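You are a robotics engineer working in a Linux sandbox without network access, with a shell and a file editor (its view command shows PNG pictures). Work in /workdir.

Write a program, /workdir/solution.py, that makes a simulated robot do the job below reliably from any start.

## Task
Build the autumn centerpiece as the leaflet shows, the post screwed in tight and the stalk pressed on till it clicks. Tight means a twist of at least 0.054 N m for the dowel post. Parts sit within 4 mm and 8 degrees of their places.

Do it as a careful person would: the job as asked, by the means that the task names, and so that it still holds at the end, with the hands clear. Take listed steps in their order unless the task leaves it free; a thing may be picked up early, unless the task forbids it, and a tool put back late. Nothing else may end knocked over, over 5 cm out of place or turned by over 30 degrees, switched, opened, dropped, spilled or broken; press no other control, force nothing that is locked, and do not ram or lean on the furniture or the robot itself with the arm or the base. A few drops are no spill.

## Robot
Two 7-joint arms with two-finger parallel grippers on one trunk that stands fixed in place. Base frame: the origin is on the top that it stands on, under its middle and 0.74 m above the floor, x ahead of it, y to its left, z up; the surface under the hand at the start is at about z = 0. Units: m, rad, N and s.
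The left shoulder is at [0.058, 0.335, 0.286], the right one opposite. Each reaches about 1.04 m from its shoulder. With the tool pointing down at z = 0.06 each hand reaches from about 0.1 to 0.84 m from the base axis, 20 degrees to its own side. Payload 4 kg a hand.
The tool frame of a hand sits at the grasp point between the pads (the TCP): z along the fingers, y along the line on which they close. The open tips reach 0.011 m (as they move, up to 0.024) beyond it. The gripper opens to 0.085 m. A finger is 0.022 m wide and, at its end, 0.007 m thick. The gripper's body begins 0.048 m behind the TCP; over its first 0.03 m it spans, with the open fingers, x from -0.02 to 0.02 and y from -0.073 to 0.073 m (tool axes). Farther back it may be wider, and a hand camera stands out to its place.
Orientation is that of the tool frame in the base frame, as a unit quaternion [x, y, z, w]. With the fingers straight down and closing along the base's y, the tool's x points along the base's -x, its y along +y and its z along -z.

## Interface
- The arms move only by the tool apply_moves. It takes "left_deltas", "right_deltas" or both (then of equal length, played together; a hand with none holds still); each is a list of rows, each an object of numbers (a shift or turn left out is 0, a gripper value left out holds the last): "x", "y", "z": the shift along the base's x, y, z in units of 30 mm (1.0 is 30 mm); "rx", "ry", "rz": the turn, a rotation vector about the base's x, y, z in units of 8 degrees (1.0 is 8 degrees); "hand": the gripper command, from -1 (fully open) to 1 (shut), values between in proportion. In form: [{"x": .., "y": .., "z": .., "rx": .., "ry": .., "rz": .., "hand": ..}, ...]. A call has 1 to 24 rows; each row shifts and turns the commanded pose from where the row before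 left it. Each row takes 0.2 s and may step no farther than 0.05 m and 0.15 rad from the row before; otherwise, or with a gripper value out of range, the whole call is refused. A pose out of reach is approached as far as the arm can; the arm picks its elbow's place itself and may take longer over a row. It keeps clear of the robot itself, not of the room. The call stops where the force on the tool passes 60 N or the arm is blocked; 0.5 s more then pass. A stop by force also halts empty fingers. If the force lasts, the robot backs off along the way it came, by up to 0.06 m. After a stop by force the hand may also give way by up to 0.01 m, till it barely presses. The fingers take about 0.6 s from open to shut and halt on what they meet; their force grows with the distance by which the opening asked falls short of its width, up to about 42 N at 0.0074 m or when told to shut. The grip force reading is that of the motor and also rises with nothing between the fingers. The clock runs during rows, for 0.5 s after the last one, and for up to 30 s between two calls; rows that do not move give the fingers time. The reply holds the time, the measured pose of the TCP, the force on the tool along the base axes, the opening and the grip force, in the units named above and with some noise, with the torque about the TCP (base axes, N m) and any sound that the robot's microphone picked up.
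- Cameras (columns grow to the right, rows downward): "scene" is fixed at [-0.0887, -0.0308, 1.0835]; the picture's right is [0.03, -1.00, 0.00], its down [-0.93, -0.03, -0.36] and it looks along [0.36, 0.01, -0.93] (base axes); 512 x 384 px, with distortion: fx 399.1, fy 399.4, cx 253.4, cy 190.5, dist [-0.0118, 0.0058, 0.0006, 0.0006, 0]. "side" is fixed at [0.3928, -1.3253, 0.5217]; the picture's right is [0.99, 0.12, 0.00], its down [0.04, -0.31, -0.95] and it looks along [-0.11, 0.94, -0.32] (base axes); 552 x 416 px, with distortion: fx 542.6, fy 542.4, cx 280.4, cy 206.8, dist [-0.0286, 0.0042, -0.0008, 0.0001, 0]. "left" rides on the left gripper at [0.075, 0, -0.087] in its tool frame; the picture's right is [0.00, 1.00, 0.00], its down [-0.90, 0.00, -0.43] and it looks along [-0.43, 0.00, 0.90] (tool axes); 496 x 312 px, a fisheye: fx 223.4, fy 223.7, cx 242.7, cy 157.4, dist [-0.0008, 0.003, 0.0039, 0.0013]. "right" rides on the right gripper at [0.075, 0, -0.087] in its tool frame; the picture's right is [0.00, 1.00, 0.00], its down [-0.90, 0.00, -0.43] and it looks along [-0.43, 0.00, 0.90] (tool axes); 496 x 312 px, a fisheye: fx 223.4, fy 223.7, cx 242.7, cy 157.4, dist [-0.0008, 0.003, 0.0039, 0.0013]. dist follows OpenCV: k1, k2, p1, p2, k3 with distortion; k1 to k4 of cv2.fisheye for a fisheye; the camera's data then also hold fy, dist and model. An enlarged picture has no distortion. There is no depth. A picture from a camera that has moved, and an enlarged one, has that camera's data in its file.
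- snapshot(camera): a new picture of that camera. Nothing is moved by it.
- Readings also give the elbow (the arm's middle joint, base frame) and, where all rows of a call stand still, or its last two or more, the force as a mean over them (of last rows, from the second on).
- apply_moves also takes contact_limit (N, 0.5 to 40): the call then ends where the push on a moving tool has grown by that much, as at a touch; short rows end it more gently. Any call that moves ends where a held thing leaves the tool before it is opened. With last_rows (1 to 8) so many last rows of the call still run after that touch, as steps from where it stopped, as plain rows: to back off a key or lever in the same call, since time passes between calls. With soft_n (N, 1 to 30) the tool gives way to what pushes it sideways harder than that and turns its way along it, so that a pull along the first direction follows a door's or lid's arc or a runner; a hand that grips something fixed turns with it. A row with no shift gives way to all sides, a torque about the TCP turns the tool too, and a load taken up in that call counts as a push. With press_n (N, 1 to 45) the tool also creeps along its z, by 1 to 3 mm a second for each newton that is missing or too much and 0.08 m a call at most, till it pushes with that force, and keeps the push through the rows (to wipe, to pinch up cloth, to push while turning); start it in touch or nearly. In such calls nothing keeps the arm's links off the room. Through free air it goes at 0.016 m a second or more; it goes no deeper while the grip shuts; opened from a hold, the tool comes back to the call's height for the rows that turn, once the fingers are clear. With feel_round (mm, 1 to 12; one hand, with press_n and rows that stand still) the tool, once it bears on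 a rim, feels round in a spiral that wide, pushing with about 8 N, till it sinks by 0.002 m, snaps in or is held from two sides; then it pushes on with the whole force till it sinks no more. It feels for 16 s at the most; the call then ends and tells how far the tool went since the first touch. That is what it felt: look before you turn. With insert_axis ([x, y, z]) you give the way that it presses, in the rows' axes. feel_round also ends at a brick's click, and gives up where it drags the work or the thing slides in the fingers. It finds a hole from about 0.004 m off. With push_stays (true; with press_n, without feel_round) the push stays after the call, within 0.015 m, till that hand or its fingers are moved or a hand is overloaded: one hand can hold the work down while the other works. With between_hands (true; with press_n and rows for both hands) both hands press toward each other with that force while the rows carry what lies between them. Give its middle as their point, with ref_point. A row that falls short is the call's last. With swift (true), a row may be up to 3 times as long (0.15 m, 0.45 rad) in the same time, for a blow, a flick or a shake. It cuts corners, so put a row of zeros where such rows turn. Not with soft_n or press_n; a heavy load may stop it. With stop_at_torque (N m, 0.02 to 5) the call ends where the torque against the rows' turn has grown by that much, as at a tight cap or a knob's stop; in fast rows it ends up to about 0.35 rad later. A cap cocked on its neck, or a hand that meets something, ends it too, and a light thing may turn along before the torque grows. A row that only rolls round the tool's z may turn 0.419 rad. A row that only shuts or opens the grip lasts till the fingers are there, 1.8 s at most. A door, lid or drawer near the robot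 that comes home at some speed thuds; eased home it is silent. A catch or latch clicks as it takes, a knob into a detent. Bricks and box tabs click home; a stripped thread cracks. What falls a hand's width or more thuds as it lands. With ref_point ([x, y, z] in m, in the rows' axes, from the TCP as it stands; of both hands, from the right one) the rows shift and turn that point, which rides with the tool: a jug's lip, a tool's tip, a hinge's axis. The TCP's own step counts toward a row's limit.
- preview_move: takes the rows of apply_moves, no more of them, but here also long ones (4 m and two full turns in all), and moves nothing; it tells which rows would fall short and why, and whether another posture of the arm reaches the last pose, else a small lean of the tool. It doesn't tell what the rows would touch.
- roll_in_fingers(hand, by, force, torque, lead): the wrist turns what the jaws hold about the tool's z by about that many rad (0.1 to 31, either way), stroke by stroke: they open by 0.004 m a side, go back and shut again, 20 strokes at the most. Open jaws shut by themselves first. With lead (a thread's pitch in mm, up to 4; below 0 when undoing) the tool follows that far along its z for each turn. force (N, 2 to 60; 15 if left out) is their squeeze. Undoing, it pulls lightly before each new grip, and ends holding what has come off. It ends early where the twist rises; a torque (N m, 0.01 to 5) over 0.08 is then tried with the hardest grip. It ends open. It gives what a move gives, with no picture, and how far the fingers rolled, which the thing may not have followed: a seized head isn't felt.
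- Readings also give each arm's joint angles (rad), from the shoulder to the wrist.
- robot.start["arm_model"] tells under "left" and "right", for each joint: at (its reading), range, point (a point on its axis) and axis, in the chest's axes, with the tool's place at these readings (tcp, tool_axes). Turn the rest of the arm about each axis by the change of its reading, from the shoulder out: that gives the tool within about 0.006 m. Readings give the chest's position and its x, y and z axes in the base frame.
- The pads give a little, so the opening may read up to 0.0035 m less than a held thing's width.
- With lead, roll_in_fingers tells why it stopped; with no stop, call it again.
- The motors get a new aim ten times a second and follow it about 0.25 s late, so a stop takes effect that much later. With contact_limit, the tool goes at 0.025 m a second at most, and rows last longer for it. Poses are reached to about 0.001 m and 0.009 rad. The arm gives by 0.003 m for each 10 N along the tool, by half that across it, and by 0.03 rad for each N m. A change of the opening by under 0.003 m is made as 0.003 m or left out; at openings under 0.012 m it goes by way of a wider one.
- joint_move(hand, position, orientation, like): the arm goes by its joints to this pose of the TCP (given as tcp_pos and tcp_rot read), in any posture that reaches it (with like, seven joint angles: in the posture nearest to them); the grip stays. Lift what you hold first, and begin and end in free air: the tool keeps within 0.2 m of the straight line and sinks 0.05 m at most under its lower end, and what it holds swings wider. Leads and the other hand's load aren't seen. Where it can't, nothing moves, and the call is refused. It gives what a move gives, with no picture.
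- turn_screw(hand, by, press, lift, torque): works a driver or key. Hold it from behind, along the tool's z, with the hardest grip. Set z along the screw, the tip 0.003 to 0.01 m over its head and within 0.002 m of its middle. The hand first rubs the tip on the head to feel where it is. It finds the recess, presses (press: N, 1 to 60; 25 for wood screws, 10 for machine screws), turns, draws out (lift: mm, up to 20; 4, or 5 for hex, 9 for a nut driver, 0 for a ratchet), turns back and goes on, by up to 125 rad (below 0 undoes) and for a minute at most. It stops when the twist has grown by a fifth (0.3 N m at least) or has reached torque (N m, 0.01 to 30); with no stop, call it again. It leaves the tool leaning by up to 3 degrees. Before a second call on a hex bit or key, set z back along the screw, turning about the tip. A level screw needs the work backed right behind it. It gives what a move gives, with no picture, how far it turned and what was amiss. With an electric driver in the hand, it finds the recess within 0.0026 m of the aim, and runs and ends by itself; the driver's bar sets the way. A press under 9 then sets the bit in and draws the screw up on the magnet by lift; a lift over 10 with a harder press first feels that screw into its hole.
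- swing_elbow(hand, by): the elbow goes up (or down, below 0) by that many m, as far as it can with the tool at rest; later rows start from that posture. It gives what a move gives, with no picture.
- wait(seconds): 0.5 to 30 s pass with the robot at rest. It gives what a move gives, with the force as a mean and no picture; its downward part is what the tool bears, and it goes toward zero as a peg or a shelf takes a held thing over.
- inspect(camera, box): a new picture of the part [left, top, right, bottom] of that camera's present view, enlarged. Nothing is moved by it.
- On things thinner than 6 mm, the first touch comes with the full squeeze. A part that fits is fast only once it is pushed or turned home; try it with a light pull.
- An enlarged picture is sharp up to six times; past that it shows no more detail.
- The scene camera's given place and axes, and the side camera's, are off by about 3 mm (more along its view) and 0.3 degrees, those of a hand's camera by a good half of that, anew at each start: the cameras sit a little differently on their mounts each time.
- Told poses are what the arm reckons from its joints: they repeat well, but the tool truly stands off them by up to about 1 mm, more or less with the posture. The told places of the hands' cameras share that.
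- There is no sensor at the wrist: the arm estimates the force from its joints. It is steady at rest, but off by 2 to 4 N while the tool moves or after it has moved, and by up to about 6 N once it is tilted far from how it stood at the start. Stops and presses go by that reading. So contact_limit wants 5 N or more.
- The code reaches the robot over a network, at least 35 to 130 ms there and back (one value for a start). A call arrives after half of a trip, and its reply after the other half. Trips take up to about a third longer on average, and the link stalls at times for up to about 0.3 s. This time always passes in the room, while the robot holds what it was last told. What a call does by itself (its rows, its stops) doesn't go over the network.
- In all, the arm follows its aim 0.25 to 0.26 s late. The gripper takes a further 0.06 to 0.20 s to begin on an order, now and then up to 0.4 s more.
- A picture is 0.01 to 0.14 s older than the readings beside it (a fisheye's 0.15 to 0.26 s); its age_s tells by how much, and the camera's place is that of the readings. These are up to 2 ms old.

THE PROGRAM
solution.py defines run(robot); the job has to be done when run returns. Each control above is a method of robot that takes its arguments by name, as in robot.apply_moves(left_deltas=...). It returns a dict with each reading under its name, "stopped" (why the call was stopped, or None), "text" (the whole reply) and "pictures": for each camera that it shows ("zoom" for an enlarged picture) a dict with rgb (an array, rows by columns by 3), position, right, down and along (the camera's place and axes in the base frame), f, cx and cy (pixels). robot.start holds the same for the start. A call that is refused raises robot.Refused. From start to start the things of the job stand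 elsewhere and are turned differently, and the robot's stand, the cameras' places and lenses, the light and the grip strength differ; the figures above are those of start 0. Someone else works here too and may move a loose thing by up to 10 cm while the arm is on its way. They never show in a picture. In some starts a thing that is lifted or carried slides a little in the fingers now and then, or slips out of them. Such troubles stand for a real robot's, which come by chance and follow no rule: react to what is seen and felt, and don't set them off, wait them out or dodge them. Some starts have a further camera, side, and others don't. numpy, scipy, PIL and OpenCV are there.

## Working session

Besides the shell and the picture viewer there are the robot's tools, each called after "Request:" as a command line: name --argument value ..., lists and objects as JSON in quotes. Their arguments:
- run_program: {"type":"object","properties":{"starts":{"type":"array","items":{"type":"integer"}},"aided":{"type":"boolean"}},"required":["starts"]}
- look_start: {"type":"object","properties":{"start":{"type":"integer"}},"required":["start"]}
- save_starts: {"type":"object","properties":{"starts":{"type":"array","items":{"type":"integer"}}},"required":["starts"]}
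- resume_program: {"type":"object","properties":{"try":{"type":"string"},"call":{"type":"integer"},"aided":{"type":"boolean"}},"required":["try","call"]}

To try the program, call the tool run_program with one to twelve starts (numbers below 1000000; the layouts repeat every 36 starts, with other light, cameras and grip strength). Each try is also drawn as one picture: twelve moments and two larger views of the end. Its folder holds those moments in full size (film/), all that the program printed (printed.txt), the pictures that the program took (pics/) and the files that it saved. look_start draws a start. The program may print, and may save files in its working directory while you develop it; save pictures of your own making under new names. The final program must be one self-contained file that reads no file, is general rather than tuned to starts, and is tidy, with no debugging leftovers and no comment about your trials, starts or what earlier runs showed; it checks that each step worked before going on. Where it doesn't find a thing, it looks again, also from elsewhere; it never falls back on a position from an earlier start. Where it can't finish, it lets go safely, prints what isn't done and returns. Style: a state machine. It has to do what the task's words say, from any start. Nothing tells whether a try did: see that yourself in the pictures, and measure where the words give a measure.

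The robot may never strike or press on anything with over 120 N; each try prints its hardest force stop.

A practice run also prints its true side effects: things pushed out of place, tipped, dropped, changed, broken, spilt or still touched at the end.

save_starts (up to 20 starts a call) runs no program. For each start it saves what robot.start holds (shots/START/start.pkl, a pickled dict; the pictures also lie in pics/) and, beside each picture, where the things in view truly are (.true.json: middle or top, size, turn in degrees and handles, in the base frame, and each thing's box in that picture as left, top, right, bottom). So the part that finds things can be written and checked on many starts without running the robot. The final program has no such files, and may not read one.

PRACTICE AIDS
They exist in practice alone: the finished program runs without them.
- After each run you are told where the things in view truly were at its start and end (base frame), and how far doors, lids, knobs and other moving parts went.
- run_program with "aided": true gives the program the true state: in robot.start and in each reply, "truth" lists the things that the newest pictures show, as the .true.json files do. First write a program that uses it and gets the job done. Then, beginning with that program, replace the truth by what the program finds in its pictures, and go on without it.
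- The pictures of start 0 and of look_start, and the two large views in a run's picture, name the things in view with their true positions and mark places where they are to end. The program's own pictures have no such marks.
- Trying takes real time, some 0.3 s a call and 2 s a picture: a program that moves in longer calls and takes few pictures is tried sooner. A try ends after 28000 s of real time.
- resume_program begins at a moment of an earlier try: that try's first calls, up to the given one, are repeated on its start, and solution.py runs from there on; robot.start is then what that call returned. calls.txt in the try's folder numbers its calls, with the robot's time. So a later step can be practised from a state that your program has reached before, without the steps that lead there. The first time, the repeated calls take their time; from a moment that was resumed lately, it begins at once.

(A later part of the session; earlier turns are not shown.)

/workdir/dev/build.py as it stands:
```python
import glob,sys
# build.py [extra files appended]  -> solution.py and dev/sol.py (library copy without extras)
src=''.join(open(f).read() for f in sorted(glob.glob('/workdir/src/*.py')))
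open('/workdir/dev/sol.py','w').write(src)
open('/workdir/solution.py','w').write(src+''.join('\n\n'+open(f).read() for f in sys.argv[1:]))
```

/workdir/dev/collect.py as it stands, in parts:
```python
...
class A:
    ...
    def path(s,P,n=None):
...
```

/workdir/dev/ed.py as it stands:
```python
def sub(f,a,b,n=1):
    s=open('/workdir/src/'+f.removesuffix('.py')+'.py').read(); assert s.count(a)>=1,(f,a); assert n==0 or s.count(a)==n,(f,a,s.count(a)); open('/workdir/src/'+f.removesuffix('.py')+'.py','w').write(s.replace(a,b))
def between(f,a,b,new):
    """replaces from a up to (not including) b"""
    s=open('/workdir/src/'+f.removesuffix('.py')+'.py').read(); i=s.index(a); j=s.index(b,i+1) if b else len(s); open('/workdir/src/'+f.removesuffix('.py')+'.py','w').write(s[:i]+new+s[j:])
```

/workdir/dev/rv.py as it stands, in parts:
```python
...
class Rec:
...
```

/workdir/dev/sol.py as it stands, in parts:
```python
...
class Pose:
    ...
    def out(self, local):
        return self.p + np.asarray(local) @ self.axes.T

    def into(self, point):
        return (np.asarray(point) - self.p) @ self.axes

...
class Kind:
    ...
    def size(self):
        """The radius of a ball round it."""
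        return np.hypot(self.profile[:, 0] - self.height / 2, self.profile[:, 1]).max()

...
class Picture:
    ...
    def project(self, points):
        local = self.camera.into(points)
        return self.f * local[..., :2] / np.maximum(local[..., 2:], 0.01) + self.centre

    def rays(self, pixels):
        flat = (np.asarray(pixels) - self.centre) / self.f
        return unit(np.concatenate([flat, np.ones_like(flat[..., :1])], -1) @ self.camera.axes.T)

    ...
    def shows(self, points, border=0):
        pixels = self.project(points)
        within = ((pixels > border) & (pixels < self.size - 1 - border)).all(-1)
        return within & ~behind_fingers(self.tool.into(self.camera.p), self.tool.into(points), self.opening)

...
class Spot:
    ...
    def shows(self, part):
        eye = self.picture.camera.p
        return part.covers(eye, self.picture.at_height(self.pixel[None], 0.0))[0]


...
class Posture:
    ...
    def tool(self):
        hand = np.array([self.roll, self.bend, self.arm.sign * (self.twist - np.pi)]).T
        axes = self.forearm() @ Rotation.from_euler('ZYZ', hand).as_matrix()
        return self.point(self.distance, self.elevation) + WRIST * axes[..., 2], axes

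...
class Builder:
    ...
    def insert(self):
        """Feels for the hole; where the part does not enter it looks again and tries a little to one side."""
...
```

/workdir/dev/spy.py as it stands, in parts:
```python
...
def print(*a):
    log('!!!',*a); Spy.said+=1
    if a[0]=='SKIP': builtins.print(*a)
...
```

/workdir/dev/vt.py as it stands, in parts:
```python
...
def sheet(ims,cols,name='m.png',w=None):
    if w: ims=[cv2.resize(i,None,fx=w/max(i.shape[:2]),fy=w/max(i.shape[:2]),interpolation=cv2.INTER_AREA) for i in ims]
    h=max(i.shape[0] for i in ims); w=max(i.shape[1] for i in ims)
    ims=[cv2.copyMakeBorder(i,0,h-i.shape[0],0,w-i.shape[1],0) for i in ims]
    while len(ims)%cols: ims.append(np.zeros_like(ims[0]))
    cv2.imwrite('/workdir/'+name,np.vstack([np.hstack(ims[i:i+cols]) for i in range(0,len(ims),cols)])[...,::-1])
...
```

View /workdir/m.png

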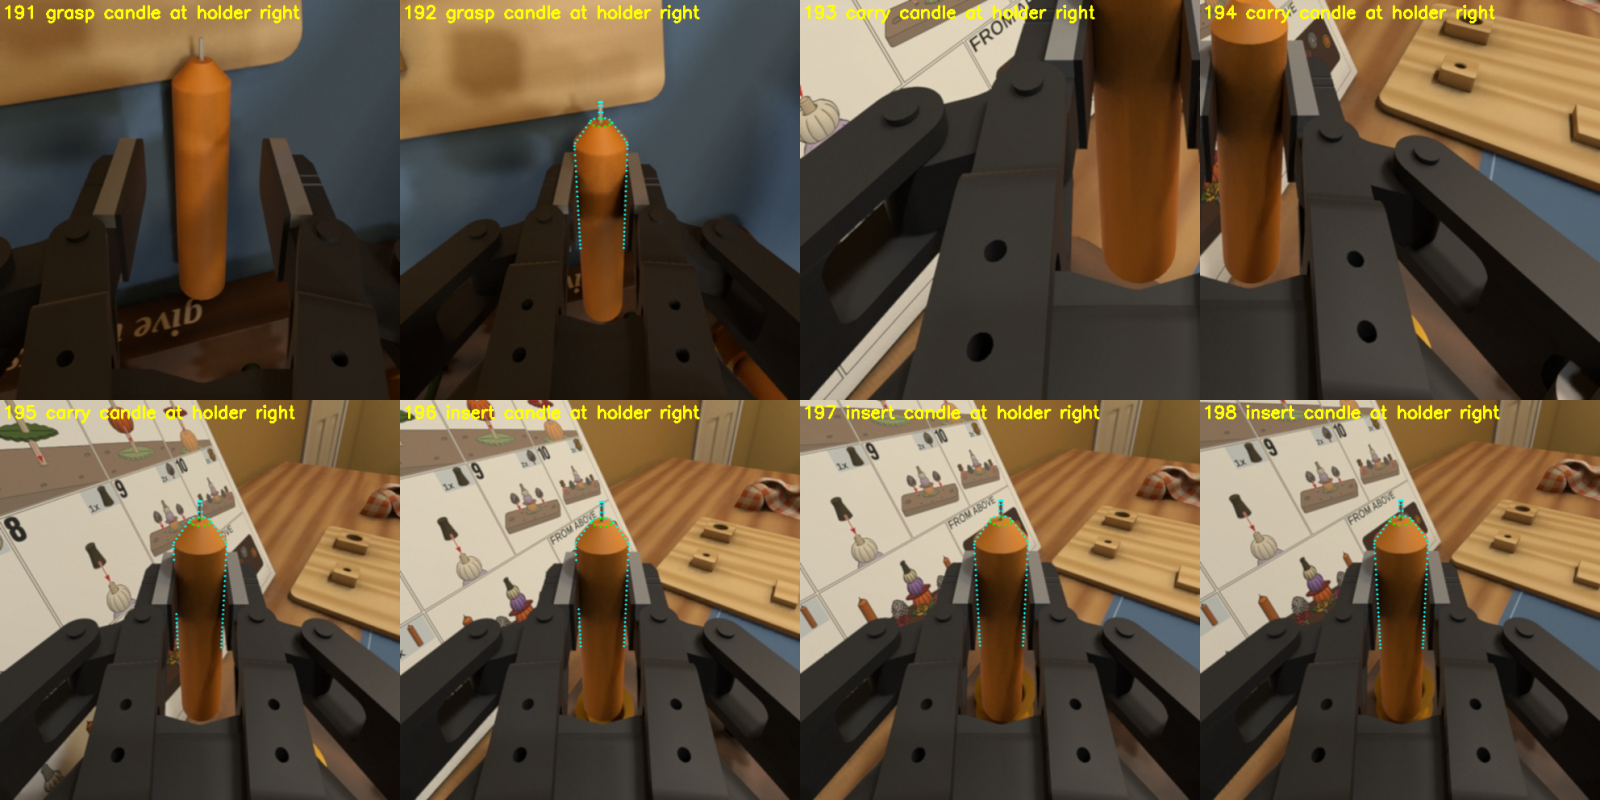

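```bash
cd /workdir && cat src/c_vision.py
```

```text
# ---------------------------------------------------------------- pictures

def behind_fingers(eye, points, opening):
    """Whether the gripper is in the line of sight to these points. All in the tool frame."""
    y, z = opening / 2, fingertip(opening)
    way = np.where(abs(points - eye) < 1e-9, 1e-9, points - eye)
    boxes = [((-0.02, -0.075, -0.2), (0.02, 0.075, z - 0.062))]
    for side in (1, -1):
        boxes += [((-0.0115, side * (y + 0.0004), z - 0.04), (0.0115, side * (y + 0.013), z + 0.0005)),
                  ((-0.02, side * (y + 0.003), z - 0.065), (0.02, side * (y + 0.03), z - 0.036))]
    hidden = np.zeros(way.shape[:-1], bool)
    for corner, opposite in boxes:
        first, second = (corner - eye) / way, (opposite - eye) / way
        enter, leave = np.minimum(first, second).max(-1), np.maximum(first, second).min(-1)
        hidden |= (enter < leave) & (enter < 1) & (leave > 0)
    return hidden


class Picture:
    """An enlarged, undistorted picture of a hand's camera."""

    def __init__(self, data, camera, tool, opening, focus, load=None, cast=0.0):
        self.camera, self.tool, self.opening, self.focus, self.load = camera, tool, opening, focus, load
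        self.f, self.centre = data['f'], np.array([data['cx'], data['cy']])
        self.size = np.array(data['rgb'].shape[1::-1])
        red, green, blue = cv2.split(np.log(cv2.GaussianBlur(data['rgb'].astype(np.float32), (0, 0), 0.8) + 8))
        self.tones = np.dstack([2.2 * (red - green), 1.5 * (blue - green), green])
        self.cast, self.shares = cast, None

    def recast(self, cast):
        self.cast, self.shares = cast, None

    def project(self, points):
        local = self.camera.into(points)
        return self.f * local[..., :2] / np.maximum(local[..., 2:], 0.01) + self.centre

    def rays(self, pixels):
        flat = (np.asarray(pixels) - self.centre) / self.f
        return unit(np.concatenate([flat, np.ones_like(flat[..., :1])], -1) @ self.camera.axes.T)

    def at_height(self, pixels, z):
        rays = self.rays(pixels)
        return self.camera.p + rays * (z - self.camera.p[2]) / np.minimum(rays[..., 2:], -0.02)

    def scale(self, points):
        """Pixels to the metre there."""
        return self.f / np.maximum(self.camera.into(points)[..., 2], 0.01)

    def shows(self, points, border=0):
        pixels = self.project(points)
        within = ((pixels > border) & (pixels < self.size - 1 - border)).all(-1)
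        return within & ~behind_fingers(self.tool.into(self.camera.p), self.tool.into(points), self.opening)

    def looks(self):
        """At half size: warmth, tint, lightness and roughness, less the camera's cast."""
        redness, blueness, green = cv2.split(self.tones / np.float32([2.2, 1.5, 1]))
        light = green + redness / 2
        zoom = 1000 / self.scale(self.focus)
        coarse = cv2.resize(cv2.GaussianBlur(light, (0, 0), 0.4 / zoom), None, fx=zoom, fy=zoom)
        rough = cv2.GaussianBlur(np.sqrt(np.maximum(cv2.cornerMinEigenVal(coarse, 7), 0)), (0, 0), 1.0)
        maps = 0.55 * redness - 0.83 * blueness, 0.83 * redness + 0.55 * blueness, light, np.log(rough + 0.01)
        return np.dstack([cv2.resize(one, self.size // 2, interpolation=cv2.INTER_AREA) for one in maps]) - self.cast

    def colour(self, names):
        """For each pixel, the chance that it has one of these colours."""
        if self.shares is None:
            self.shares = colour_shares(self.looks().astype(np.float32))
            self.shares['glare'] = cv2.resize(np.clip((self.tones[..., 2] - 5.53) / 0.03, 0, 1), self.size // 2)
        return cv2.resize(np.minimum(sum(self.shares[name] for name in names), 1), self.size)


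def sample(image, pixels):
    pixels = np.asarray(pixels, np.float32)
    return cv2.remap(image, pixels[..., 0], pixels[..., 1], cv2.INTER_LINEAR, borderMode=cv2.BORDER_REPLICATE)


def colour_at(points, colours, pictures):
    """The chance that the points have one of the colours; not a number where no picture shows them."""
    points = points.reshape(-1, *points.shape[-2:])
    seen = np.array([picture.shows(points) for picture in pictures])
    values = np.array([sample(picture.colour(colours), picture.project(points)) for picture in pictures])
    return (values * seen).sum(0) / np.where(seen.any(0), seen.sum(0), np.nan)


# ---------------------------------------------------------------- the edges that a thing should show

DARKER, GREENER = np.array([0, 0, -2.0]), np.array([-1.8, -2.2, 0])


@dataclass
class Edges:
    points: np.ndarray
    along: np.ndarray       # direction of the edge
    outward: np.ndarray     # away from the thing's own colour
    slack: np.ndarray       # how far the real edge may stray
    outer: np.ndarray       # whether it borders on the background
    hint: np.ndarray        # how the tones inside it differ from those outside, where that is known

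    def only(self, keep):
        return Edges(*(values[keep] for values in vars(self).values()))


def make_edges(points, along, outward, slack, outer, hint=0.0):
    along, outward, hint = (np.broadcast_to(vector, points.shape) for vector in (along, outward, hint))
    return Edges(points, along, outward, np.broadcast_to(slack, len(points)), np.broadcast_to(outer, len(points)), hint)


def joined(pieces):
    return Edges(*(np.concatenate(values) for values in zip(*(vars(piece).values() for piece in pieces))))


def circle(centre, radius, spacing, slack, outer, hint=0.0):
    out = heading(np.linspace(0, 2 * np.pi, max(10, int(2 * np.pi * radius / spacing)), endpoint=False))
    return make_edges(centre + radius * out, np.cross(UP, out), out, slack, outer, hint)


def rim_edges(kind, eye, spacing):
    """The rims of the holes in the face that is turned to the eye."""
    pieces = []
    for x, y, z, radius in kind.rims:
        face, sign = (kind.height, 1) if z > kind.height / 2 else (0.0, -1)
        if sign * (eye[2] - face) > 0.15 * np.linalg.norm(eye - [x, y, face]):
            dark = radius < 0.007 < kind.height
            rim = circle([x, y, z], radius, min(spacing, 0.0012), 0.0002, False, DARKER * dark)
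            crossing = rim.points + (eye - rim.points) * ((face - z) / (eye[2] - z))
            pieces.append(rim.only(np.linalg.norm(crossing[:, :2] - [x, y], axis=1) < radius + abs(face - z) + 1e-6))
    return pieces


def flat_edges(kind, eye, spacing):
    corners = np.vstack([kind.outline, kind.outline[:1]])
    run = np.r_[0, np.cumsum(np.linalg.norm(np.diff(corners, axis=0), axis=1))]
    stops = np.arange(spacing / 2, run[-1], spacing)

    def walk(by):
        return np.stack([np.interp(by % run[-1], run, corners[:, i]) for i in (0, 1)] + [0 * by], -1)
    foot, along = walk(stops), unit(walk(stops + 0.001) - walk(stops - 0.001))
    outward = np.cross(along, UP)
    side_seen = ((eye - foot) * outward).sum(1) > 0
    near, far = (foot + kind.height * UP, foot) if eye[2] > kind.height / 2 else (foot, foot + kind.height * UP)
    return [make_edges(near, along, outward, kind.profile[0, 2], ~side_seen),
            make_edges(far, along, outward, kind.profile[0, 2], True).only(side_seen)]


def turned_edges(kind, eye, spacing):
    """Where the surface of a turned part bends away from the eye, as far as the part doesn't hide it."""
    z, r, slack = kind.profile.T
    dz, dr = np.diff(np.r_[0, z, z[-1]]), np.diff(np.r_[0, r, 0])
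    faces = unit(np.c_[dz, -dr])                        # their normals: away from the axis, along it
    reach, azimuth = max(np.hypot(eye[0], eye[1]), 1e-6), np.arctan2(eye[1], eye[0])
    pieces = []
    for i in range(len(z)):
        step = min(spacing, kind.peg / 20) if z[i] <= kind.peg > 0 else spacing
        if faces[i, 0] * faces[i + 1, 1] > faces[i, 1] * faces[i + 1, 0]:
            ring = circle([0, 0, z[i]], r[i], step, slack[i], True)
            normals = [ring.outward * face[0] + UP * face[1] for face in faces[i:i + 2]]
            seen = [((eye - ring.points) * normal).sum(1) > 0 for normal in normals]
            sight = unit(eye - ring.points)
            normal = normals[0] + normals[1]
            ring.outward = normal - sight * (normal * sight).sum(1, keepdims=True)
            ring.outer = seen[0] != seen[1]
            crease = faces[i] @ faces[i + 1] < 0.8 and r[i] > 0.0035 and slack[i] < 0.0003
            pieces.append(ring.only(ring.outer | (seen[0] & crease)))
        if i and faces[i, 0] > 0.05:
            cosine = (r[i] - faces[i, 1] / faces[i, 0] * (eye[2] - z[i])) / reach
            count = int(round(np.hypot(dz[i], dr[i]) * reach / np.linalg.norm(eye - z[i] * UP) / step))
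            share = ((np.arange(count) + 0.5) / max(count, 1))[:, None]
            for side in (1, -1) if abs(cosine) < 1 else ():
                out = heading(np.array(azimuth + side * np.arccos(cosine)))
                flank = dr[i] * out + dz[i] * UP
                pieces.append(make_edges(r[i - 1] * out + z[i - 1] * UP + share * flank, unit(flank),
                                         faces[i, 0] * out + faces[i, 1] * UP, max(slack[i - 1], slack[i]), True))
    edges = joined(pieces)
    steps = np.geomspace(0.0008, 2 * kind.size, 28)
    line = edges.points[:, None] + np.r_[steps, -steps][:, None] * unit(eye - edges.points)[:, None]
    inside = np.hypot(line[..., 0], line[..., 1]) < kind.radius_at(line[..., 2]) - 0.0002
    on_peg = (edges.points[:, 2] <= kind.peg) & (kind.peg > 0)
    edges.outer = edges.outer & ~inside[:, len(steps):].any(1)
    edges.hint = np.outer(edges.outer & on_peg, GREENER * (kind in DAHLIAS))
    edges.outer &= ~on_peg
    edges = edges.only(~inside[:, :len(steps)].any(1) & (edges.outer | (edges.slack < 0.0005)))
    stem_end = edges.only(edges.hint.any(1) & (edges.points[:, 2] < 0.001))     # it tells most about the lean
    return [edges] + 4 * [stem_end]


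def edges_of(kind, pose, picture, blockers=()):
    eye = pose.into(picture.camera.p)
    spacing = max(3 / picture.scale(pose.p), min(kind.size, 0.05) / 22)
    edges = joined((flat_edges if kind.flat else turned_edges)(kind, eye, spacing) + rim_edges(kind, eye, spacing))
    edges.points, edges.along, edges.outward = pose.out(edges.points), *([edges.along, edges.outward] @ pose.axes.T)
    edges = edges.only(picture.shows(edges.points, 3))
    for blocker in [*blockers, picture.load] if picture.load and picture.load.kind is not kind else blockers:
        edges = edges.only(~blocker.covers(picture.camera.p, edges.points))
    return edges


# ---------------------------------------------------------------- fitting poses to pictures

CHANCE_REWARD = 0.35    # what a line earns on a busy picture by luck


def freedom(shift=(0, 0, 0), turn=(0, 0, 0), axes=np.eye(3)):
    """The motions that a fit may make: columns of (shift, turn) along the given axes, as large as they are likely."""
    sizes = np.r_[np.multiply(shift, MM), np.multiply(turn, DEG)]
    return (np.kron(np.eye(2), axes) * sizes)[:, sizes > 0]


def moved(pose, pivot, motion):
    turn = spin(motion[3:])
    return Pose(pivot + motion[:3] + turn @ (pose.p - pivot), turn @ pose.axes)


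class Probes:
    """Short lines across the expected edges, with what the picture shows along each of them."""

    def __init__(self, picture, edges, colours, pivot, motions, doubt):
        pixels = picture.project(edges.points)

        def flow(shift):
            return (picture.project(edges.points + 1e-4 * shift) - pixels) / 1e-4
        along = unit(flow(edges.along))
        across = along[:, ::-1] * [1, -1]
        across *= np.where((flow(edges.outward) * across).sum(1) < 0, -1, 1)[:, None]
        self.scale, self.outer, self.count = picture.scale(edges.points), edges.outer, len(pixels)
        self.slack = np.hypot(edges.slack * self.scale, 0.8)
        gains = [(flow(motion[:3] + np.cross(motion[3:], edges.points - pivot)) * across).sum(1)
                 for motion in motions.T]
        self.gains = np.stack(gains + [0.6 * edges.slack * self.scale * edges.outer], -1)   # the last: its size
        if self.count == 0:
            return
        self.half = int(min(90, (3 * np.linalg.norm(self.gains @ doubt, axis=1) + 3 * self.slack).max() + 8))
        lines = pixels[:, None] + np.arange(-self.half, self.half + 1)[:, None] * across[:, None]
        tones = sum(sample(picture.tones, lines + side * along[:, None]) for side in (-1.5, 0, 1.5)) / 3
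        step = np.linalg.norm(ndimage.correlate1d(tones, [-0.5, -0.5, 0, 0.5, 0.5], axis=1, mode='nearest'), axis=2)
        crest = (step / (ndimage.maximum_filter1d(step, 7, axis=1) + 1e-6)) ** 8
        crest /= np.maximum(ndimage.uniform_filter1d(crest, 5, axis=1) * 5, 1)
        self.edge = crest * step ** 2 / (step ** 2 + 0.1 ** 2)
        self.contrast = np.tanh(self.fall((tones * edges.hint[:, None]).sum(2)))
        if colours:
            self.contrast += self.fall(sample(picture.colour(colours), lines)) * edges.outer[:, None]
        foreseen = edges.outer & bool(colours) | edges.hint.any(1)
        self.edge *= np.where(foreseen[:, None], 0.75 + 0.25 * self.contrast, 1)

    def fall(self, values):
        """By how much the values along each line are higher just inside than just outside."""
        span = int(max(3, 0.0025 * np.median(self.scale)))
        total = np.pad(np.cumsum(values, 1), ((0, 0), (span, span)), mode='edge')
        fall = (2 * total[:, span:-span] - total[:, :-2 * span] - total[:, 2 * span:]) / span
        fall[:, :span] = fall[:, -span:] = 0
        return fall

    def table(self, blur):
        """The reward for each line at each offset, for edges that may be off by this many pixels."""
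        width = np.hypot(self.slack, blur)[:, None]
        length = self.edge.shape[1]
        spread = np.exp(-2 * (np.pi * width * np.fft.rfftfreq(length + 40)) ** 2)
        near = np.fft.irfft(np.fft.rfft(self.edge, length + 40) * spread, length + 40)[:, :length] * width * 2.5
        return np.tanh(1.3 * near) + 0.6 * np.maximum(self.contrast, -0.3)

    def rewards(self, table, trials):
        """(trial, line): the reward after each trial motion."""
        offsets = np.clip(trials @ self.gains.T + self.half, 0, 2 * self.half - 1e-3)
        first = offsets.astype(int)
        share, first = offsets - first, first + np.arange(self.count) * table.shape[1]
        return table.take(first) * (1 - share) + table.take(first + 1) * share


@dataclass
class Fit:
    pose: Pose
    support: float      # how well the pictures show the expected edges, about 0 to 1
    weakest: float      # the same for the picture that shows them worst
    fill: float = 0.0   # the share of it that has the expected colour

    @property
    def score(self):
        return self.support + 0.6 * self.fill


def fit(edges_for, colours, pose, pivot, motions, pictures, effort=1.0):
    """The pose near the given one whose edges the pictures show best, by a narrowing random search."""
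    random = np.random.default_rng(0)
    count, trials = motions.shape[1] + 1, int(400 * effort)
    state, doubt = np.zeros(count), np.eye(count)
    for narrowest in (0.25, 0.06, 0.0) if effort >= 1 else (0.2, 0.0):
        now, base = moved(pose, pivot, motions @ state[:-1]), np.r_[state[:-1], 0]
        probes = [Probes(picture, edges_for(now, picture), colours, pivot + motions[:3] @ state[:-1], motions, doubt)
                  for picture in pictures]
        probes = [probe for probe in probes if probe.count >= 8]
        if not probes:
            return Fit(pose, 0.0, 0.0)
        for round_number in range(5):
            tried = state + random.standard_normal((trials, count)) @ doubt.T
            tried[0] = state
            worth = -0.5 * (tried ** 2).sum(1)
            for probe in probes:
                table = probe.table(0.35 * np.linalg.norm(probe.gains @ doubt, axis=1))
                worth += probe.rewards(table, tried - base).sum(1) * min(0.5, 70 / probe.count)
            best = tried[np.argsort(-worth)[:trials // 12]]
            if narrowest == 0 and round_number == 4:
                best = best[:8]
            state = best[:len(best) // 2].mean(0)
            scatter = (best - state).T @ (best - state) / len(best)
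            doubt = np.linalg.cholesky(0.8 * scatter + 0.2 * doubt @ doubt.T * 0.5 + 1e-8 * np.eye(count))
        doubt = np.linalg.cholesky(doubt @ doubt.T + narrowest ** 2 * np.eye(count))
    rewards = [probe.rewards(probe.table(0.0), (state - base)[None]) for probe in probes]
    gains = np.array([(reward - CHANCE_REWARD).sum() for reward in rewards])
    lines = np.array([max(probe.outer.sum(), 0.6 * probe.count) for probe in probes])
    return Fit(moved(pose, pivot, motions @ state[:-1]), CHANCE_REWARD + gains.sum() / lines.sum(),
               CHANCE_REWARD + (gains / lines).min())


def fit_part(kind, pose, motions, pictures, pivot=None, blockers=(), effort=1.0):
    pivot = pose.out(kind.bulk) if pivot is None else pivot
    found = fit(lambda now, picture: edges_of(kind, now, picture, blockers), kind.colours, pose, pivot, motions,
                pictures, effort)
    found.fill = fill_of(Part(kind, found.pose), pictures)
    return found


def fill_of(part, pictures):
    """The share of a part's body that has its colour in the pictures."""
    if not part.kind.colours:
        return 0.5
    chances = colour_at(part.pose.out(part.kind.body), part.kind.colours, pictures)
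    return float(np.nansum(chances) / max(np.isfinite(chances).sum(), chances.size / 2))
```

```bash
cd /workdir && cat dev/rv.py; cat dev/spy.py | head -120; cat dev/drop.py
```

```text
# viewer for rec.pkl
import sys,os; sys.path.insert(0,'/workdir/dev')
from vt import *
KINDS['plank']=PLANK
import glob
def rundir(r):
    return r if os.path.isdir(r) else sorted(glob.glob(f'/workdir/runs/{r}*'))[-1]
def records(r):
    out=[]
    with open(rundir(r)+'/rec.pkl','rb') as f:
        while True:
            try: out.append(pickle.load(f))
            except Exception: break
    return out
class Rec:
    def __init__(s,r):
        R=records(r); s.pics={v['n']:v for v in R if v['type']=='pic'}; s.fits=[v for v in R if v['type']=='fit']; s.cache={}
    def __getitem__(s,n):
        if n not in s.cache:
            v=s.pics[n]; d=dict(v['pic']); d['rgb']=cv2.imdecode(v['png'],1)
            P=Picture(d,Pose(*v['camera']),Pose(*v['tool']),v['width'],v['focus'],v['load'] and Part(KINDS[v['load'][0]],Pose(*v['load'][1])),v.get('cast',0.0))
            P.raw=d['rgb']; P.v=v; P.n=n; s.cache[n]=P
        return s.cache[n]
    def room(s,n):
        v=s.pics[n]; r=Room(); r.trays={k:Pose(*t) for k,t in v['trays'].items()}; r.plank=v['plank'] and Pose(*v['plank']); r.leaflet=Pose(*v['leaflet']) if isinstance(v['leaflet'],tuple) else v['leaflet'] and Pose([r.trays['left'].p[0]+0.165,v['leaflet'],0])
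        r.built=[Part(KINDS[k],Pose(*p)) for k,p in v['built']]; r.loose=[Part(KINDS[k],Pose(*p)) for k,p in v.get('loose',[])]; return r
    def shown(s,n,marks=True):
        P=s[n]; im=P.raw.copy()
        if marks:
            for f in s.fits:
                if n in f['pics'] and (marks=='all' or n==f['pics'][-1] or len(f['pics'])<=2): draw(im,P,edges_of(KINDS[f['kind']],Pose(*f['pose']),P))
        cv2.putText(im,'%d %s %s'%(n,P.v['state'],P.v['step']),(3,22),0,0.7,(255,255,0),2); return im
if __name__=='__main__':
    R=Rec(sys.argv[1]); ns=[]
    for a in sys.argv[2].split(','): ns+=list(range(int(a.split('-')[0]),int(a.split('-')[-1])+1))
    cols=int(sys.argv[3]) if len(sys.argv)>3 else min(len(ns),4)
    sheet([R.shown(n,len(sys.argv)<5) for n in ns],cols,w=min(640,1600//cols))
# practice-only recording: pictures, truth, fits, calls
import pickle,time,traceback,builtins
NAMES={'dowel post':POST,'large wooden leaf':LARGE_LEAF,'small wooden leaf':SMALL_LEAF,'orange wooden pumpkin':ORANGE,'lilac wooden pumpkin':LILAC,'cream wooden pumpkin':CREAM,'pegged pine cone':CONE,'candle holder':HOLDER,'red silk dahlia':RED,'yellow silk dahlia':YELLOW,'pink silk dahlia':PINK,'dinner candle':CANDLE,'centerpiece plank':PLANK}
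np.set_printoptions(precision=1,suppress=True,linewidth=220,floatmode='fixed')
class Spy: log=None; clock=0; B=None; state=''; n=0; truth=None; out=None; calls=0; t0=time.time(); depth=0
def log(*a):
    Spy.log=Spy.log or open('log.txt','w'); builtins.print('%5.0f'%Spy.clock,*a,file=Spy.log,flush=True)
def print(*a):
    log('!!!',*a); Spy.said+=1
    if a[0]=='SKIP': builtins.print(*a)
class TimeUp(Exception): pass
Spy.cap=3900
Spy.said=0; Spy.where=[]
def watch(T):
    B=Spy.B; busy=B.todo and Spy.state not in('choose','locate','search','survey','plan') and B.step.kind
    for t in T:
        kind=NAMES.get(t['name']); same=[w for w in Spy.where if w['name']==t['name']]; twins=2 if kind in(CONE,HOLDER,CANDLE) else 1
        d=[np.linalg.norm(np.subtract(w['centre'],t['centre'])) for w in same]
        if not same or (min(d)>0.03 and len(same)<twins): Spy.where.append(dict(t)); continue
        if kind is busy and (B.arm.load or Spy.state!='grasp'):
            if min(d)>0.003: min(same,key=lambda w:w.get('age',1e9) if twins>1 and 'age' in w and w['step']==B.step.name else 1e6+np.linalg.norm(np.subtract(w['centre'],B.part.middle))).update(t,age=0,step=B.step.name)
            continue
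        w=same[int(np.argmin(d))]
        if min(d)>0.006 or abs(w.get('tilt',0)-t.get('tilt',0))>10:
            if not any(p.kind is kind and np.linalg.norm(p.middle-t['centre'])<0.006 for p in B.room.built): log('    ~~ moved',t['name'],np.array(w['centre'])*1000,'->',np.array(t['centre'])*1000,'tilt',w.get('tilt'),t.get('tilt'),'yaw',w.get('yaw'),t.get('yaw'))
            w.update(t)
def keep(rec):
    Spy.out=Spy.out or open('rec.pkl','wb'); pickle.dump(rec,Spy.out); Spy.out.flush()
def pp(p): return (p.p,p.axes)
class Tap:
    def __init__(s,robot): s._r=robot; s.start=robot.start; s.Refused=robot.Refused
    def __getattr__(s,name):
        def f(**k):
            if time.time()-Spy.t0>Spy.cap: raise TimeUp()
            r=getattr(s._r,name)(**k); Spy.calls+=1; Spy.clock=r.get('clock',Spy.clock) or Spy.clock
            if r.get('truth') is not None and name=='inspect': Spy.truth=r['truth']; watch(Spy.truth)
            if 'left_wrist_force' in r: Spy.F={a:np.array(r[a+'_wrist_force']) for a in('left','right')}
            if name=='inspect': Spy.raw=r['pictures']['zoom']
            extra=[l for l in r['text'].split('\n') if l.strip() and not l.startswith(('clock','left_','right_','chest','stopped')) and not any(w in l for w in('joints allow','head pan','hardest press')) and name!='swing_elbow'] if name not in('inspect','preview_move') else []
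            if name=='preview_move' and 'fall short' in r['text']:
                if Spy.clock!=getattr(Spy,'pv',0): log('    preview:',r['text'][:150].replace('\n',' '))
                Spy.pv=Spy.clock
            elif name=='joint_move': log('    joint_move #%d'%Spy.calls,r['stopped'])
            elif r['stopped'] and name not in('preview_move','swing_elbow') or extra:
                a=Spy.B.arm.side; log('   ',name,'#%d'%Spy.calls,(r['stopped'] or '').split(';')[0].replace('the force on the tool changed by as much as was asked','touch')[:110],'|'.join(extra)[:160],'F',np.array(r[a+'_wrist_force']),'z %.1f'%(r[a+'_tcp_pos'][2]*1000))
            return r
        return f
_picture=Arm.picture
def picture(s,box,focus):
    P=_picture(s,box,focus); P.n=Spy.n; P.truth=Spy.truth; Spy.n+=1; B=Spy.B
    keep(dict(type='pic',n=P.n,state=Spy.state,step=B.step.name if B.todo else '',side=s.side,cast=s.cast,loose=[(p.kind.name,pp(p.pose)) for p in B.room.loose],png=cv2.imencode('.png',Spy.raw['rgb'])[1],pic={k:Spy.raw[k] for k in('f','cx','cy')},camera=pp(P.camera),tool=pp(P.tool),width=P.opening,focus=focus,truth=Spy.truth,load=P.load and (P.load.kind.name,pp(P.load.pose)),built=[(p.kind.name,pp(p.pose)) for p in B.room.built],plank=B.room.plank and pp(B.room.plank),trays={k:pp(t) for k,t in B.room.trays.items()},leaflet=B.room.leaflet and pp(B.room.leaflet)))
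    return P
Arm.picture=picture
def vs_truth(kind,pose,T):
    m=pose.out([0,0,0.054 if kind is CANDLE else kind.height/2]); c=[t for t in T or [] if NAMES.get(t['name']) is kind]
    if not c: return 'at %s tilt %.0f'%(m*1000,np.degrees(np.arccos(pose.axis[2])))
    t=min(c,key=lambda t:np.linalg.norm(m-t['centre']))
    return 'err %s tilt %.0f/%d'%((m-t['centre'])*1000,np.degrees(np.arccos(np.clip(pose.axis[2],-1,1))),t['tilt'])
_fit_part=fit_part; FITS=[]
def fit_part(kind,pose,motions,pictures,*a,**k):
    f=_fit_part(kind,pose,motions,pictures,*a,**k); FITS.append((kind,f,pictures)); return f
def note(tag,kind,pose):
    c=[x for x in FITS if x[0] is kind]; k,f,P=min(c[::-1],key=lambda x:np.linalg.norm(x[1].pose.p-pose.p))
    keep(dict(type='fit',tag=tag,kind=kind.name,pose=pp(f.pose),pics=[p.n for p in P],support=f.support,fill=f.fill,state=Spy.state))
    log('   ',tag,kind.name,'pics',[p.n for p in P],'%.2f(%.2f)+%.2f'%(f.support,f.weakest,f.fill),vs_truth(kind,f.pose,P[-1].truth)); FITS.clear()
def spy(name,after=None,is_state=True):
    old=getattr(Builder,name)
    def f(s,*a,**k):
        if is_state:
            Spy.state=name
            if name=='choose' and s.todo: log('==',s.step.name,'#%d'%Spy.calls,'real %.0f'%(time.time()-Spy.t0))
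            elif name=='review': log('== review',s.doubted[-1].name,'#%d'%Spy.calls)
            elif name in('search','resurvey','recover','set_down','leave','press','screw','drag'): log('  ',name,'#%d'%Spy.calls)
        before=s.arm.load and s.arm.load.pose
        try: r=old(s,*a,**k)
        except Trouble:
            if FITS and name in('grasp','see_load','see_guide','locate','check'): note('FAILED',FITS[-1][0],FITS[-1][1].pose)
            raise
        try: after and after(s,before)
        except Exception as e: log('    (hook failed)',name,repr(e))
        return r
    f.__name__=name; setattr(Builder,name,f)
def after_survey(s,_):
    for p in s.room.loose:
        c=[x for x in FITS if x[1].pose is p.pose][0]; log('    survey',p.kind.name,'%.2f'%c[1].score,vs_truth(p.kind,p.pose,[t for P in c[2] for t in P.truth or []]))
    log('    missing',[k.name for k in s.missing()],'cast',s.left.cast*100,s.right.cast*100); FITS.clear()
def after_load(s,before):
    now=s.arm.load.pose; note('load d%s %.1fdeg'%((now.p-before.p)*1000,np.degrees(np.arccos(min(1,now.axis@before.axis)))),s.arm.load.kind,s.arm.held().pose)
def after_guide(s,_): note('guide',s.step.guide,FITS[-1][1].pose)
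def after_plan(s,_):
    g=s.part.pose.inverse()@s.pick.pose; log('    plan',s.arm.side,'stopover' if s.stopover else '','tilt %.0f'%np.degrees(np.arctan2(-g.axes[2,0],-g.axes[2,2])),'price %.1f w %.0f'%(s.pick.grip.price,s.pick.grip.width*1000),'cost %.1f+%.1f open %.0f drop %.0f'%(s.pick.cost,s.place.cost,s.pick.opening*1000,s.place.drop*1000),'#%d'%Spy.calls)
def after_depth(s,_):
    if s.arm.load: log('    %s foot z %.1f'%(Spy.state,s.arm.held().pose.p[2]*1000),'F',Spy.F[s.arm.side],'w %.1f'%(s.arm.width*1000),'#%d'%Spy.calls)
for n in('review','abandon','drag','calibrate','done','resurvey','choose','search','grasp','carry','screw','press','release','set_down','leave','recover'): spy(n)
spy('survey',after_survey); spy('locate',lambda s,_:note('locate',s.part.kind,s.part.pose)); spy('plan',after_plan)
spy('insert',after_depth); spy('lower',after_depth); spy('check',lambda s,_:note('check',FITS[-1][0],FITS[-1][1].pose))
spy('see_load',after_load,False); spy('see_guide',after_guide,False)
TRIES=9
_finish=Builder.finish
def finish(s):
    if not s.todo or s.todo[0].kind is POST: return _finish(s)
    print('SKIP',s.step.name); s.todo.pop(0); s.troubles=0; s.last_seen=None; return s.choose
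Builder.finish=finish
def run(robot):
    Spy.B=Builder(Tap(robot))
    try: Spy.B.run()
    except TimeUp: log('!!! time is up')
    except Exception: log(traceback.format_exc()); raise
    log('END',len(Spy.B.todo),'real %.0f'%(time.time()-Spy.t0))
# practice-only: drops parts in mid-carry
class Drop: chance=0.0; kinds=(); pending=False; rng=None; done=set(); only=None
_travel=Arm.travel
def travel(s,end,room,opening=None):
    B=Spy.B
    if s.load is not None and Spy.state=='carry' and B.step.name not in Drop.done:
        Drop.done.add(B.step.name)
        Drop.rng=Drop.rng or np.random.default_rng(int(abs(room.plank.p[1])*1e7))
        if Drop.rng.random()<Drop.chance or s.load.kind in Drop.kinds:
            P=s.route(s.aim,end,room); k=max(2,int(Drop.rng.uniform(0.15,1)*len(P)))
            s.play(P[:k-1]); s.play(P[k-1:k+1],0.085); s.set_fingers(0); log('    DROPPED at',s.pose.p*1000)
            raise Trouble('dropped on purpose')
    return _travel(s,end,room,opening)
Arm.travel=travel
_init=Builder.__init__
def init(s,robot):
    _init(s,robot)
    if Drop.only: s.todo=[STEPS[i] for i in Drop.only]
Builder.__init__=init
```

```bash
cd /workdir && cat > dev/t30.py <<'E'
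import sys; sys.path.insert(0,'/workdir/dev')
from rv import *
import vt
R=Rec('032_start111')
def mask(P,fn):
    h,w=P.raw.shape[:2]; px=np.dstack(np.meshgrid(np.arange(w),np.arange(h))).astype(float)
    pts=P.camera.p+P.rays(px)*0.3
    m=fn(P.tool.into(P.camera.p),P.tool.into(pts),P.opening).astype(np.uint8)
    e=cv2.morphologyEx(m,cv2.MORPH_GRADIENT,np.ones((3,3)))>0
    return e
ims=[]
seen={}
for n,v in R.pics.items():
    w=round(v['width']*1000/6)
    P=R[n] if w not in seen and v['state'] in('carry','grasp','insert') else None
    if P is not None:
        e=mask(P,behind_fingers)
        # wide pictures only
        if P.shows(P.tool.out([0.021,0,-0.03])) or True:
            px=P.project(P.tool.out([0.02,0,-0.048]))
            if 0<px[0]<P.size[0] and 0<px[1]<P.size[1]-20: seen[w]=n
print(seen)
for n in list(seen.values())[:7]+[196]:
    P=R[n]; im=np.clip(255*(P.raw/255.)**0.6,0,255).astype(np.uint8); im[mask(P,behind_fingers)]=(0,255,0)
    for z in(-0.04,-0.048,-0.055):
        a,b=P.project(P.tool.out([[0.02,-0.02,z],[0.02,0.02,z]])).astype(int); cv2.line(im,tuple(map(int,a)),tuple(map(int,b)),(255,0,0),1)
    cv2.putText(im,'%d w%.0f'%(n,P.opening*1000),(3,22),0,0.7,(255,255,0),2); ims.append(im)
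sheet(ims,4,w=400)
E
python3 dev/build.py >/dev/null; python3 dev/t30.py
```

```text
{8: 27, 9: 37, 7: 47, 3: 176, 6: 191}
```

View /workdir/m.png

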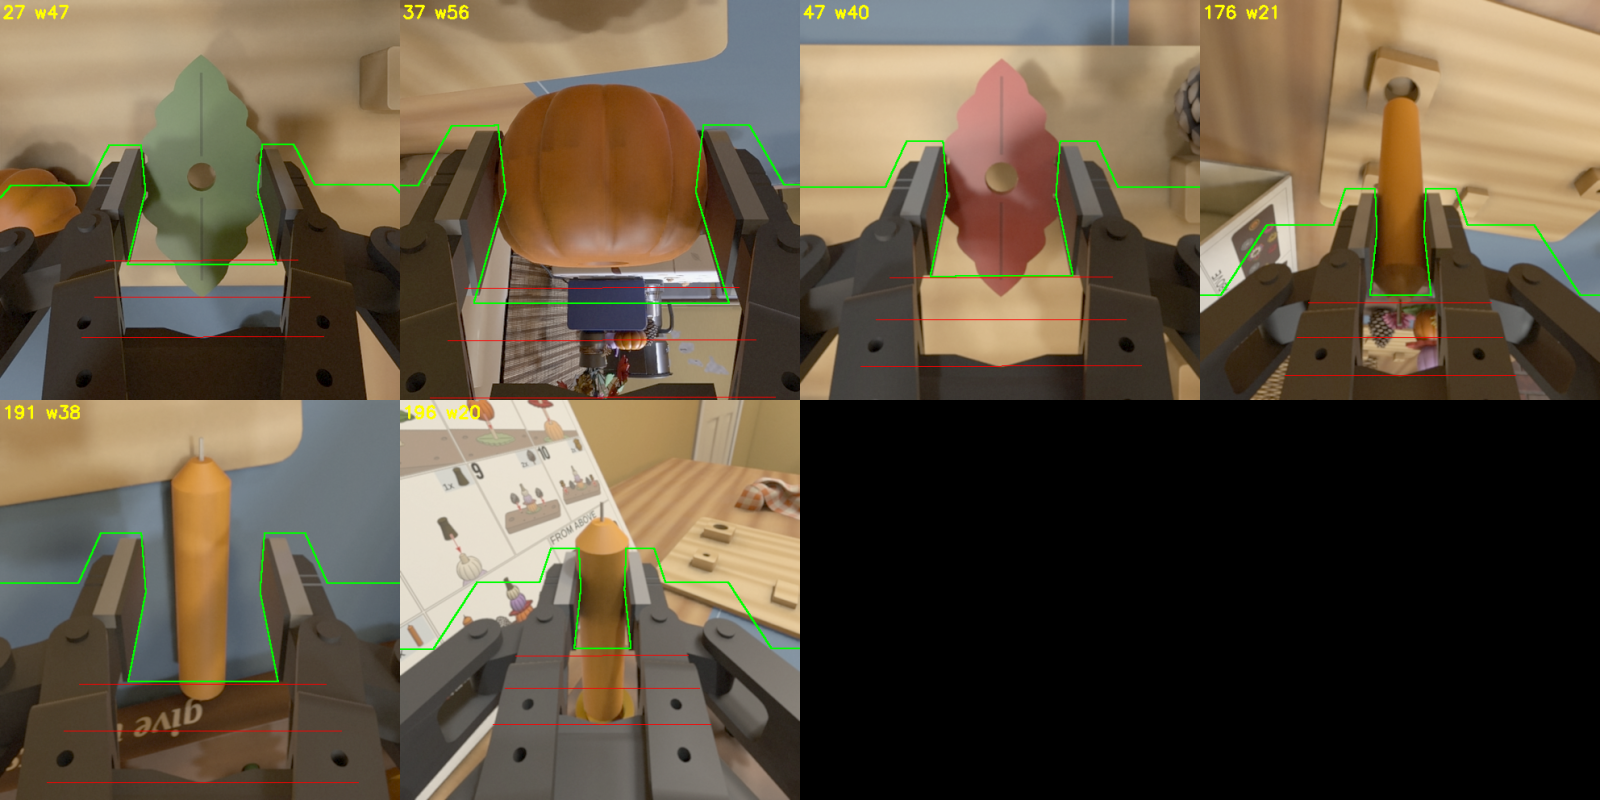

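```bash
cd /workdir/dev && python3 - <<'E'
from ed import *
sub('c_vision', """    boxes = [((-0.02, -0.075, -0.2), (0.02, 0.075, z - 0.062))]""", """    boxes = [((-0.02, -0.075, -0.2), (0.02, 0.075, -0.0515))]""")
sub('c_vision', """((-0.02, side * (y + 0.003), z - 0.065), (0.02, side * (y + 0.03), z - 0.036))]""", """((-0.02, side * (0.9 * y + 0.003), -0.06), (0.02, side * (y + 0.03), z - 0.036))]""")
E
cd /workdir; python3 dev/build.py >/dev/null; python3 dev/t30.py; cat dev/fake.py | head -50; cat dev/vt.py | head -40
```

```text
{8: 27, 9: 37, 7: 47, 3: 176, 6: 191}
# offline planning on recorded rooms
import sys; sys.path.insert(0,'/workdir/dev')
from rv import *
import sol, time
START=pickle.load(open('/workdir/shots/0/start.pkl','rb'))
class Fake:
    start=START
    class Refused(Exception): pass
    def preview_move(s,**k): return dict(text='ok')
def builder(room,step):
    B=Builder(Fake()); B.room=room; B.todo=STEPS[[s.name for s in STEPS].index(step):]
    def park(arm): arm.aim=arm.pose=room.parking(arm)
    B.park=park
    for a in(B.left,B.right): park(a); a.joints=a.posture(a.pose.p,a.pose.axes).joints(); a.width=OPEN
    return B
def recorded(run,n):
    R=Rec(run); room=R.room(n); B=builder(room,R.pics[n]['step'])
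    B.part=min((p for p in room.loose if p.kind is B.step.kind),key=lambda p:np.linalg.norm(p.middle-R.pics[n]['focus']))
    return B
def describe(B):
    g=B.part.pose.inverse()@B.pick.pose
    return '%s %s tilt %.0f price %.1f w %.0f cost %.1f+%.1f open %.0f'%(B.arm.side,'stopover' if B.stopover else 'direct',np.degrees(np.arctan2(-g.axes[2,0],-g.axes[2,2])),B.pick.grip.price,B.pick.grip.width*1000,B.pick.cost,B.place.cost,B.pick.opening*1000)
from truth import *
import pickle,time
np.set_printoptions(precision=2,suppress=True,linewidth=200)
MOUNT0=Pose(np.array([75,0,-87])*MM,np.array([[0,1,0],[-0.9027,0,-0.4302],[-0.4302,0,0.9027]]).T)
def picture_of(v,offset=(0,0,0)):
    d=dict(v['pic']); d['rgb']=cv2.imdecode(v['png'],1)
    ax=np.array([d['right'],d['down'],d['along']]).T; u,_,w=np.linalg.svd(ax); ax=u@w
    if 'tool' in v: p=v['tool'][0]; wd=v['width']
    else: p=v['reading'][v['side']+'_tcp_pos']; wd=v['reading'][v['side']+'_grip_width']
    tool=Pose(p,ax@MOUNT0.axes.T)
    P=Picture(d,Pose(tool.out(MOUNT0.p+offset),ax),tool,wd,None)
    P.focus=v['focus'] if 'focus' in v else P.at_height(P.size/2,0.03) if v['tag'] in('survey','pre','aside','after') else tool.out([0,0,0.02])
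    P.v=v; P.raw=d['rgb']; return P
def views(run): return pickle.load(open(f'/workdir/runs/{run}/views.pkl','rb'))
def draw(im,P,edges,col=(0,255,255),s=1):
    e=edges.only(P.shows(edges.points))
    for u,o in zip(P.project(e.points),e.outer):
        cv2.circle(im,tuple(int(x) for x in np.round(((u+0.5)*s-0.5)*16)),12,col if o else (0,255,0),-1,cv2.LINE_AA,4)
    return im
def over(P,kind,pose,txt='',s=1):
    im=cv2.resize(P.raw,None,fx=s,fy=s,interpolation=cv2.INTER_CUBIC); draw(im,P,edges_of(kind,pose,P),s=s); cv2.putText(im,txt,(3,14),0,0.45,(255,255,0),1); return im
def sheet(ims,cols,name='m.png',w=None):
    if w: ims=[cv2.resize(i,None,fx=w/max(i.shape[:2]),fy=w/max(i.shape[:2]),interpolation=cv2.INTER_AREA) for i in ims]
    h=max(i.shape[0] for i in ims); w=max(i.shape[1] for i in ims)
    ims=[cv2.copyMakeBorder(i,0,h-i.shape[0],0,w-i.shape[1],0) for i in ims]
    while len(ims)%cols: ims.append(np.zeros_like(ims[0]))
    cv2.imwrite('/workdir/'+name,np.vstack([np.hstack(ims[i:i+cols]) for i in range(0,len(ims),cols)])[...,::-1])
KINDS={k.name:k for k in list(NAMES.values())+[STALK]}

def silhouette(P,part,shrink,zr=None):
    m=np.zeros(P.size[::-1],'u1'); k=part.kind
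    if P.camera.into(part.middle)[2]<0.05: return m>0
    if k.flat:
        O=k.outline*(1-shrink/k.outline.max(0))
        for z in ((k.height,) if shrink>0 else np.linspace(0,k.height,6)): cv2.fillPoly(m,[P.project(part.pose.out(np.c_[O,np.full(len(O),z)])).round().astype('i4')],1)
        if shrink>0:
            for x,y,z,r in k.rims: cv2.fillPoly(m,[P.project(part.pose.out(heading(np.linspace(0,6.28,20))*(r+0.001)+[x,y,k.height])).round().astype('i4')],0)
        return m>0
    lo,hi=zr or (0,k.height); zs=np.linspace(lo+shrink,hi-shrink,16); H=heading(np.linspace(0,6.283,24))
    C=[P.project(part.pose.out(H*max(k.radius_at(np.clip(z,1e-4,k.height-1e-4))-shrink,1e-4)+z*UP)) for z in zs]
```

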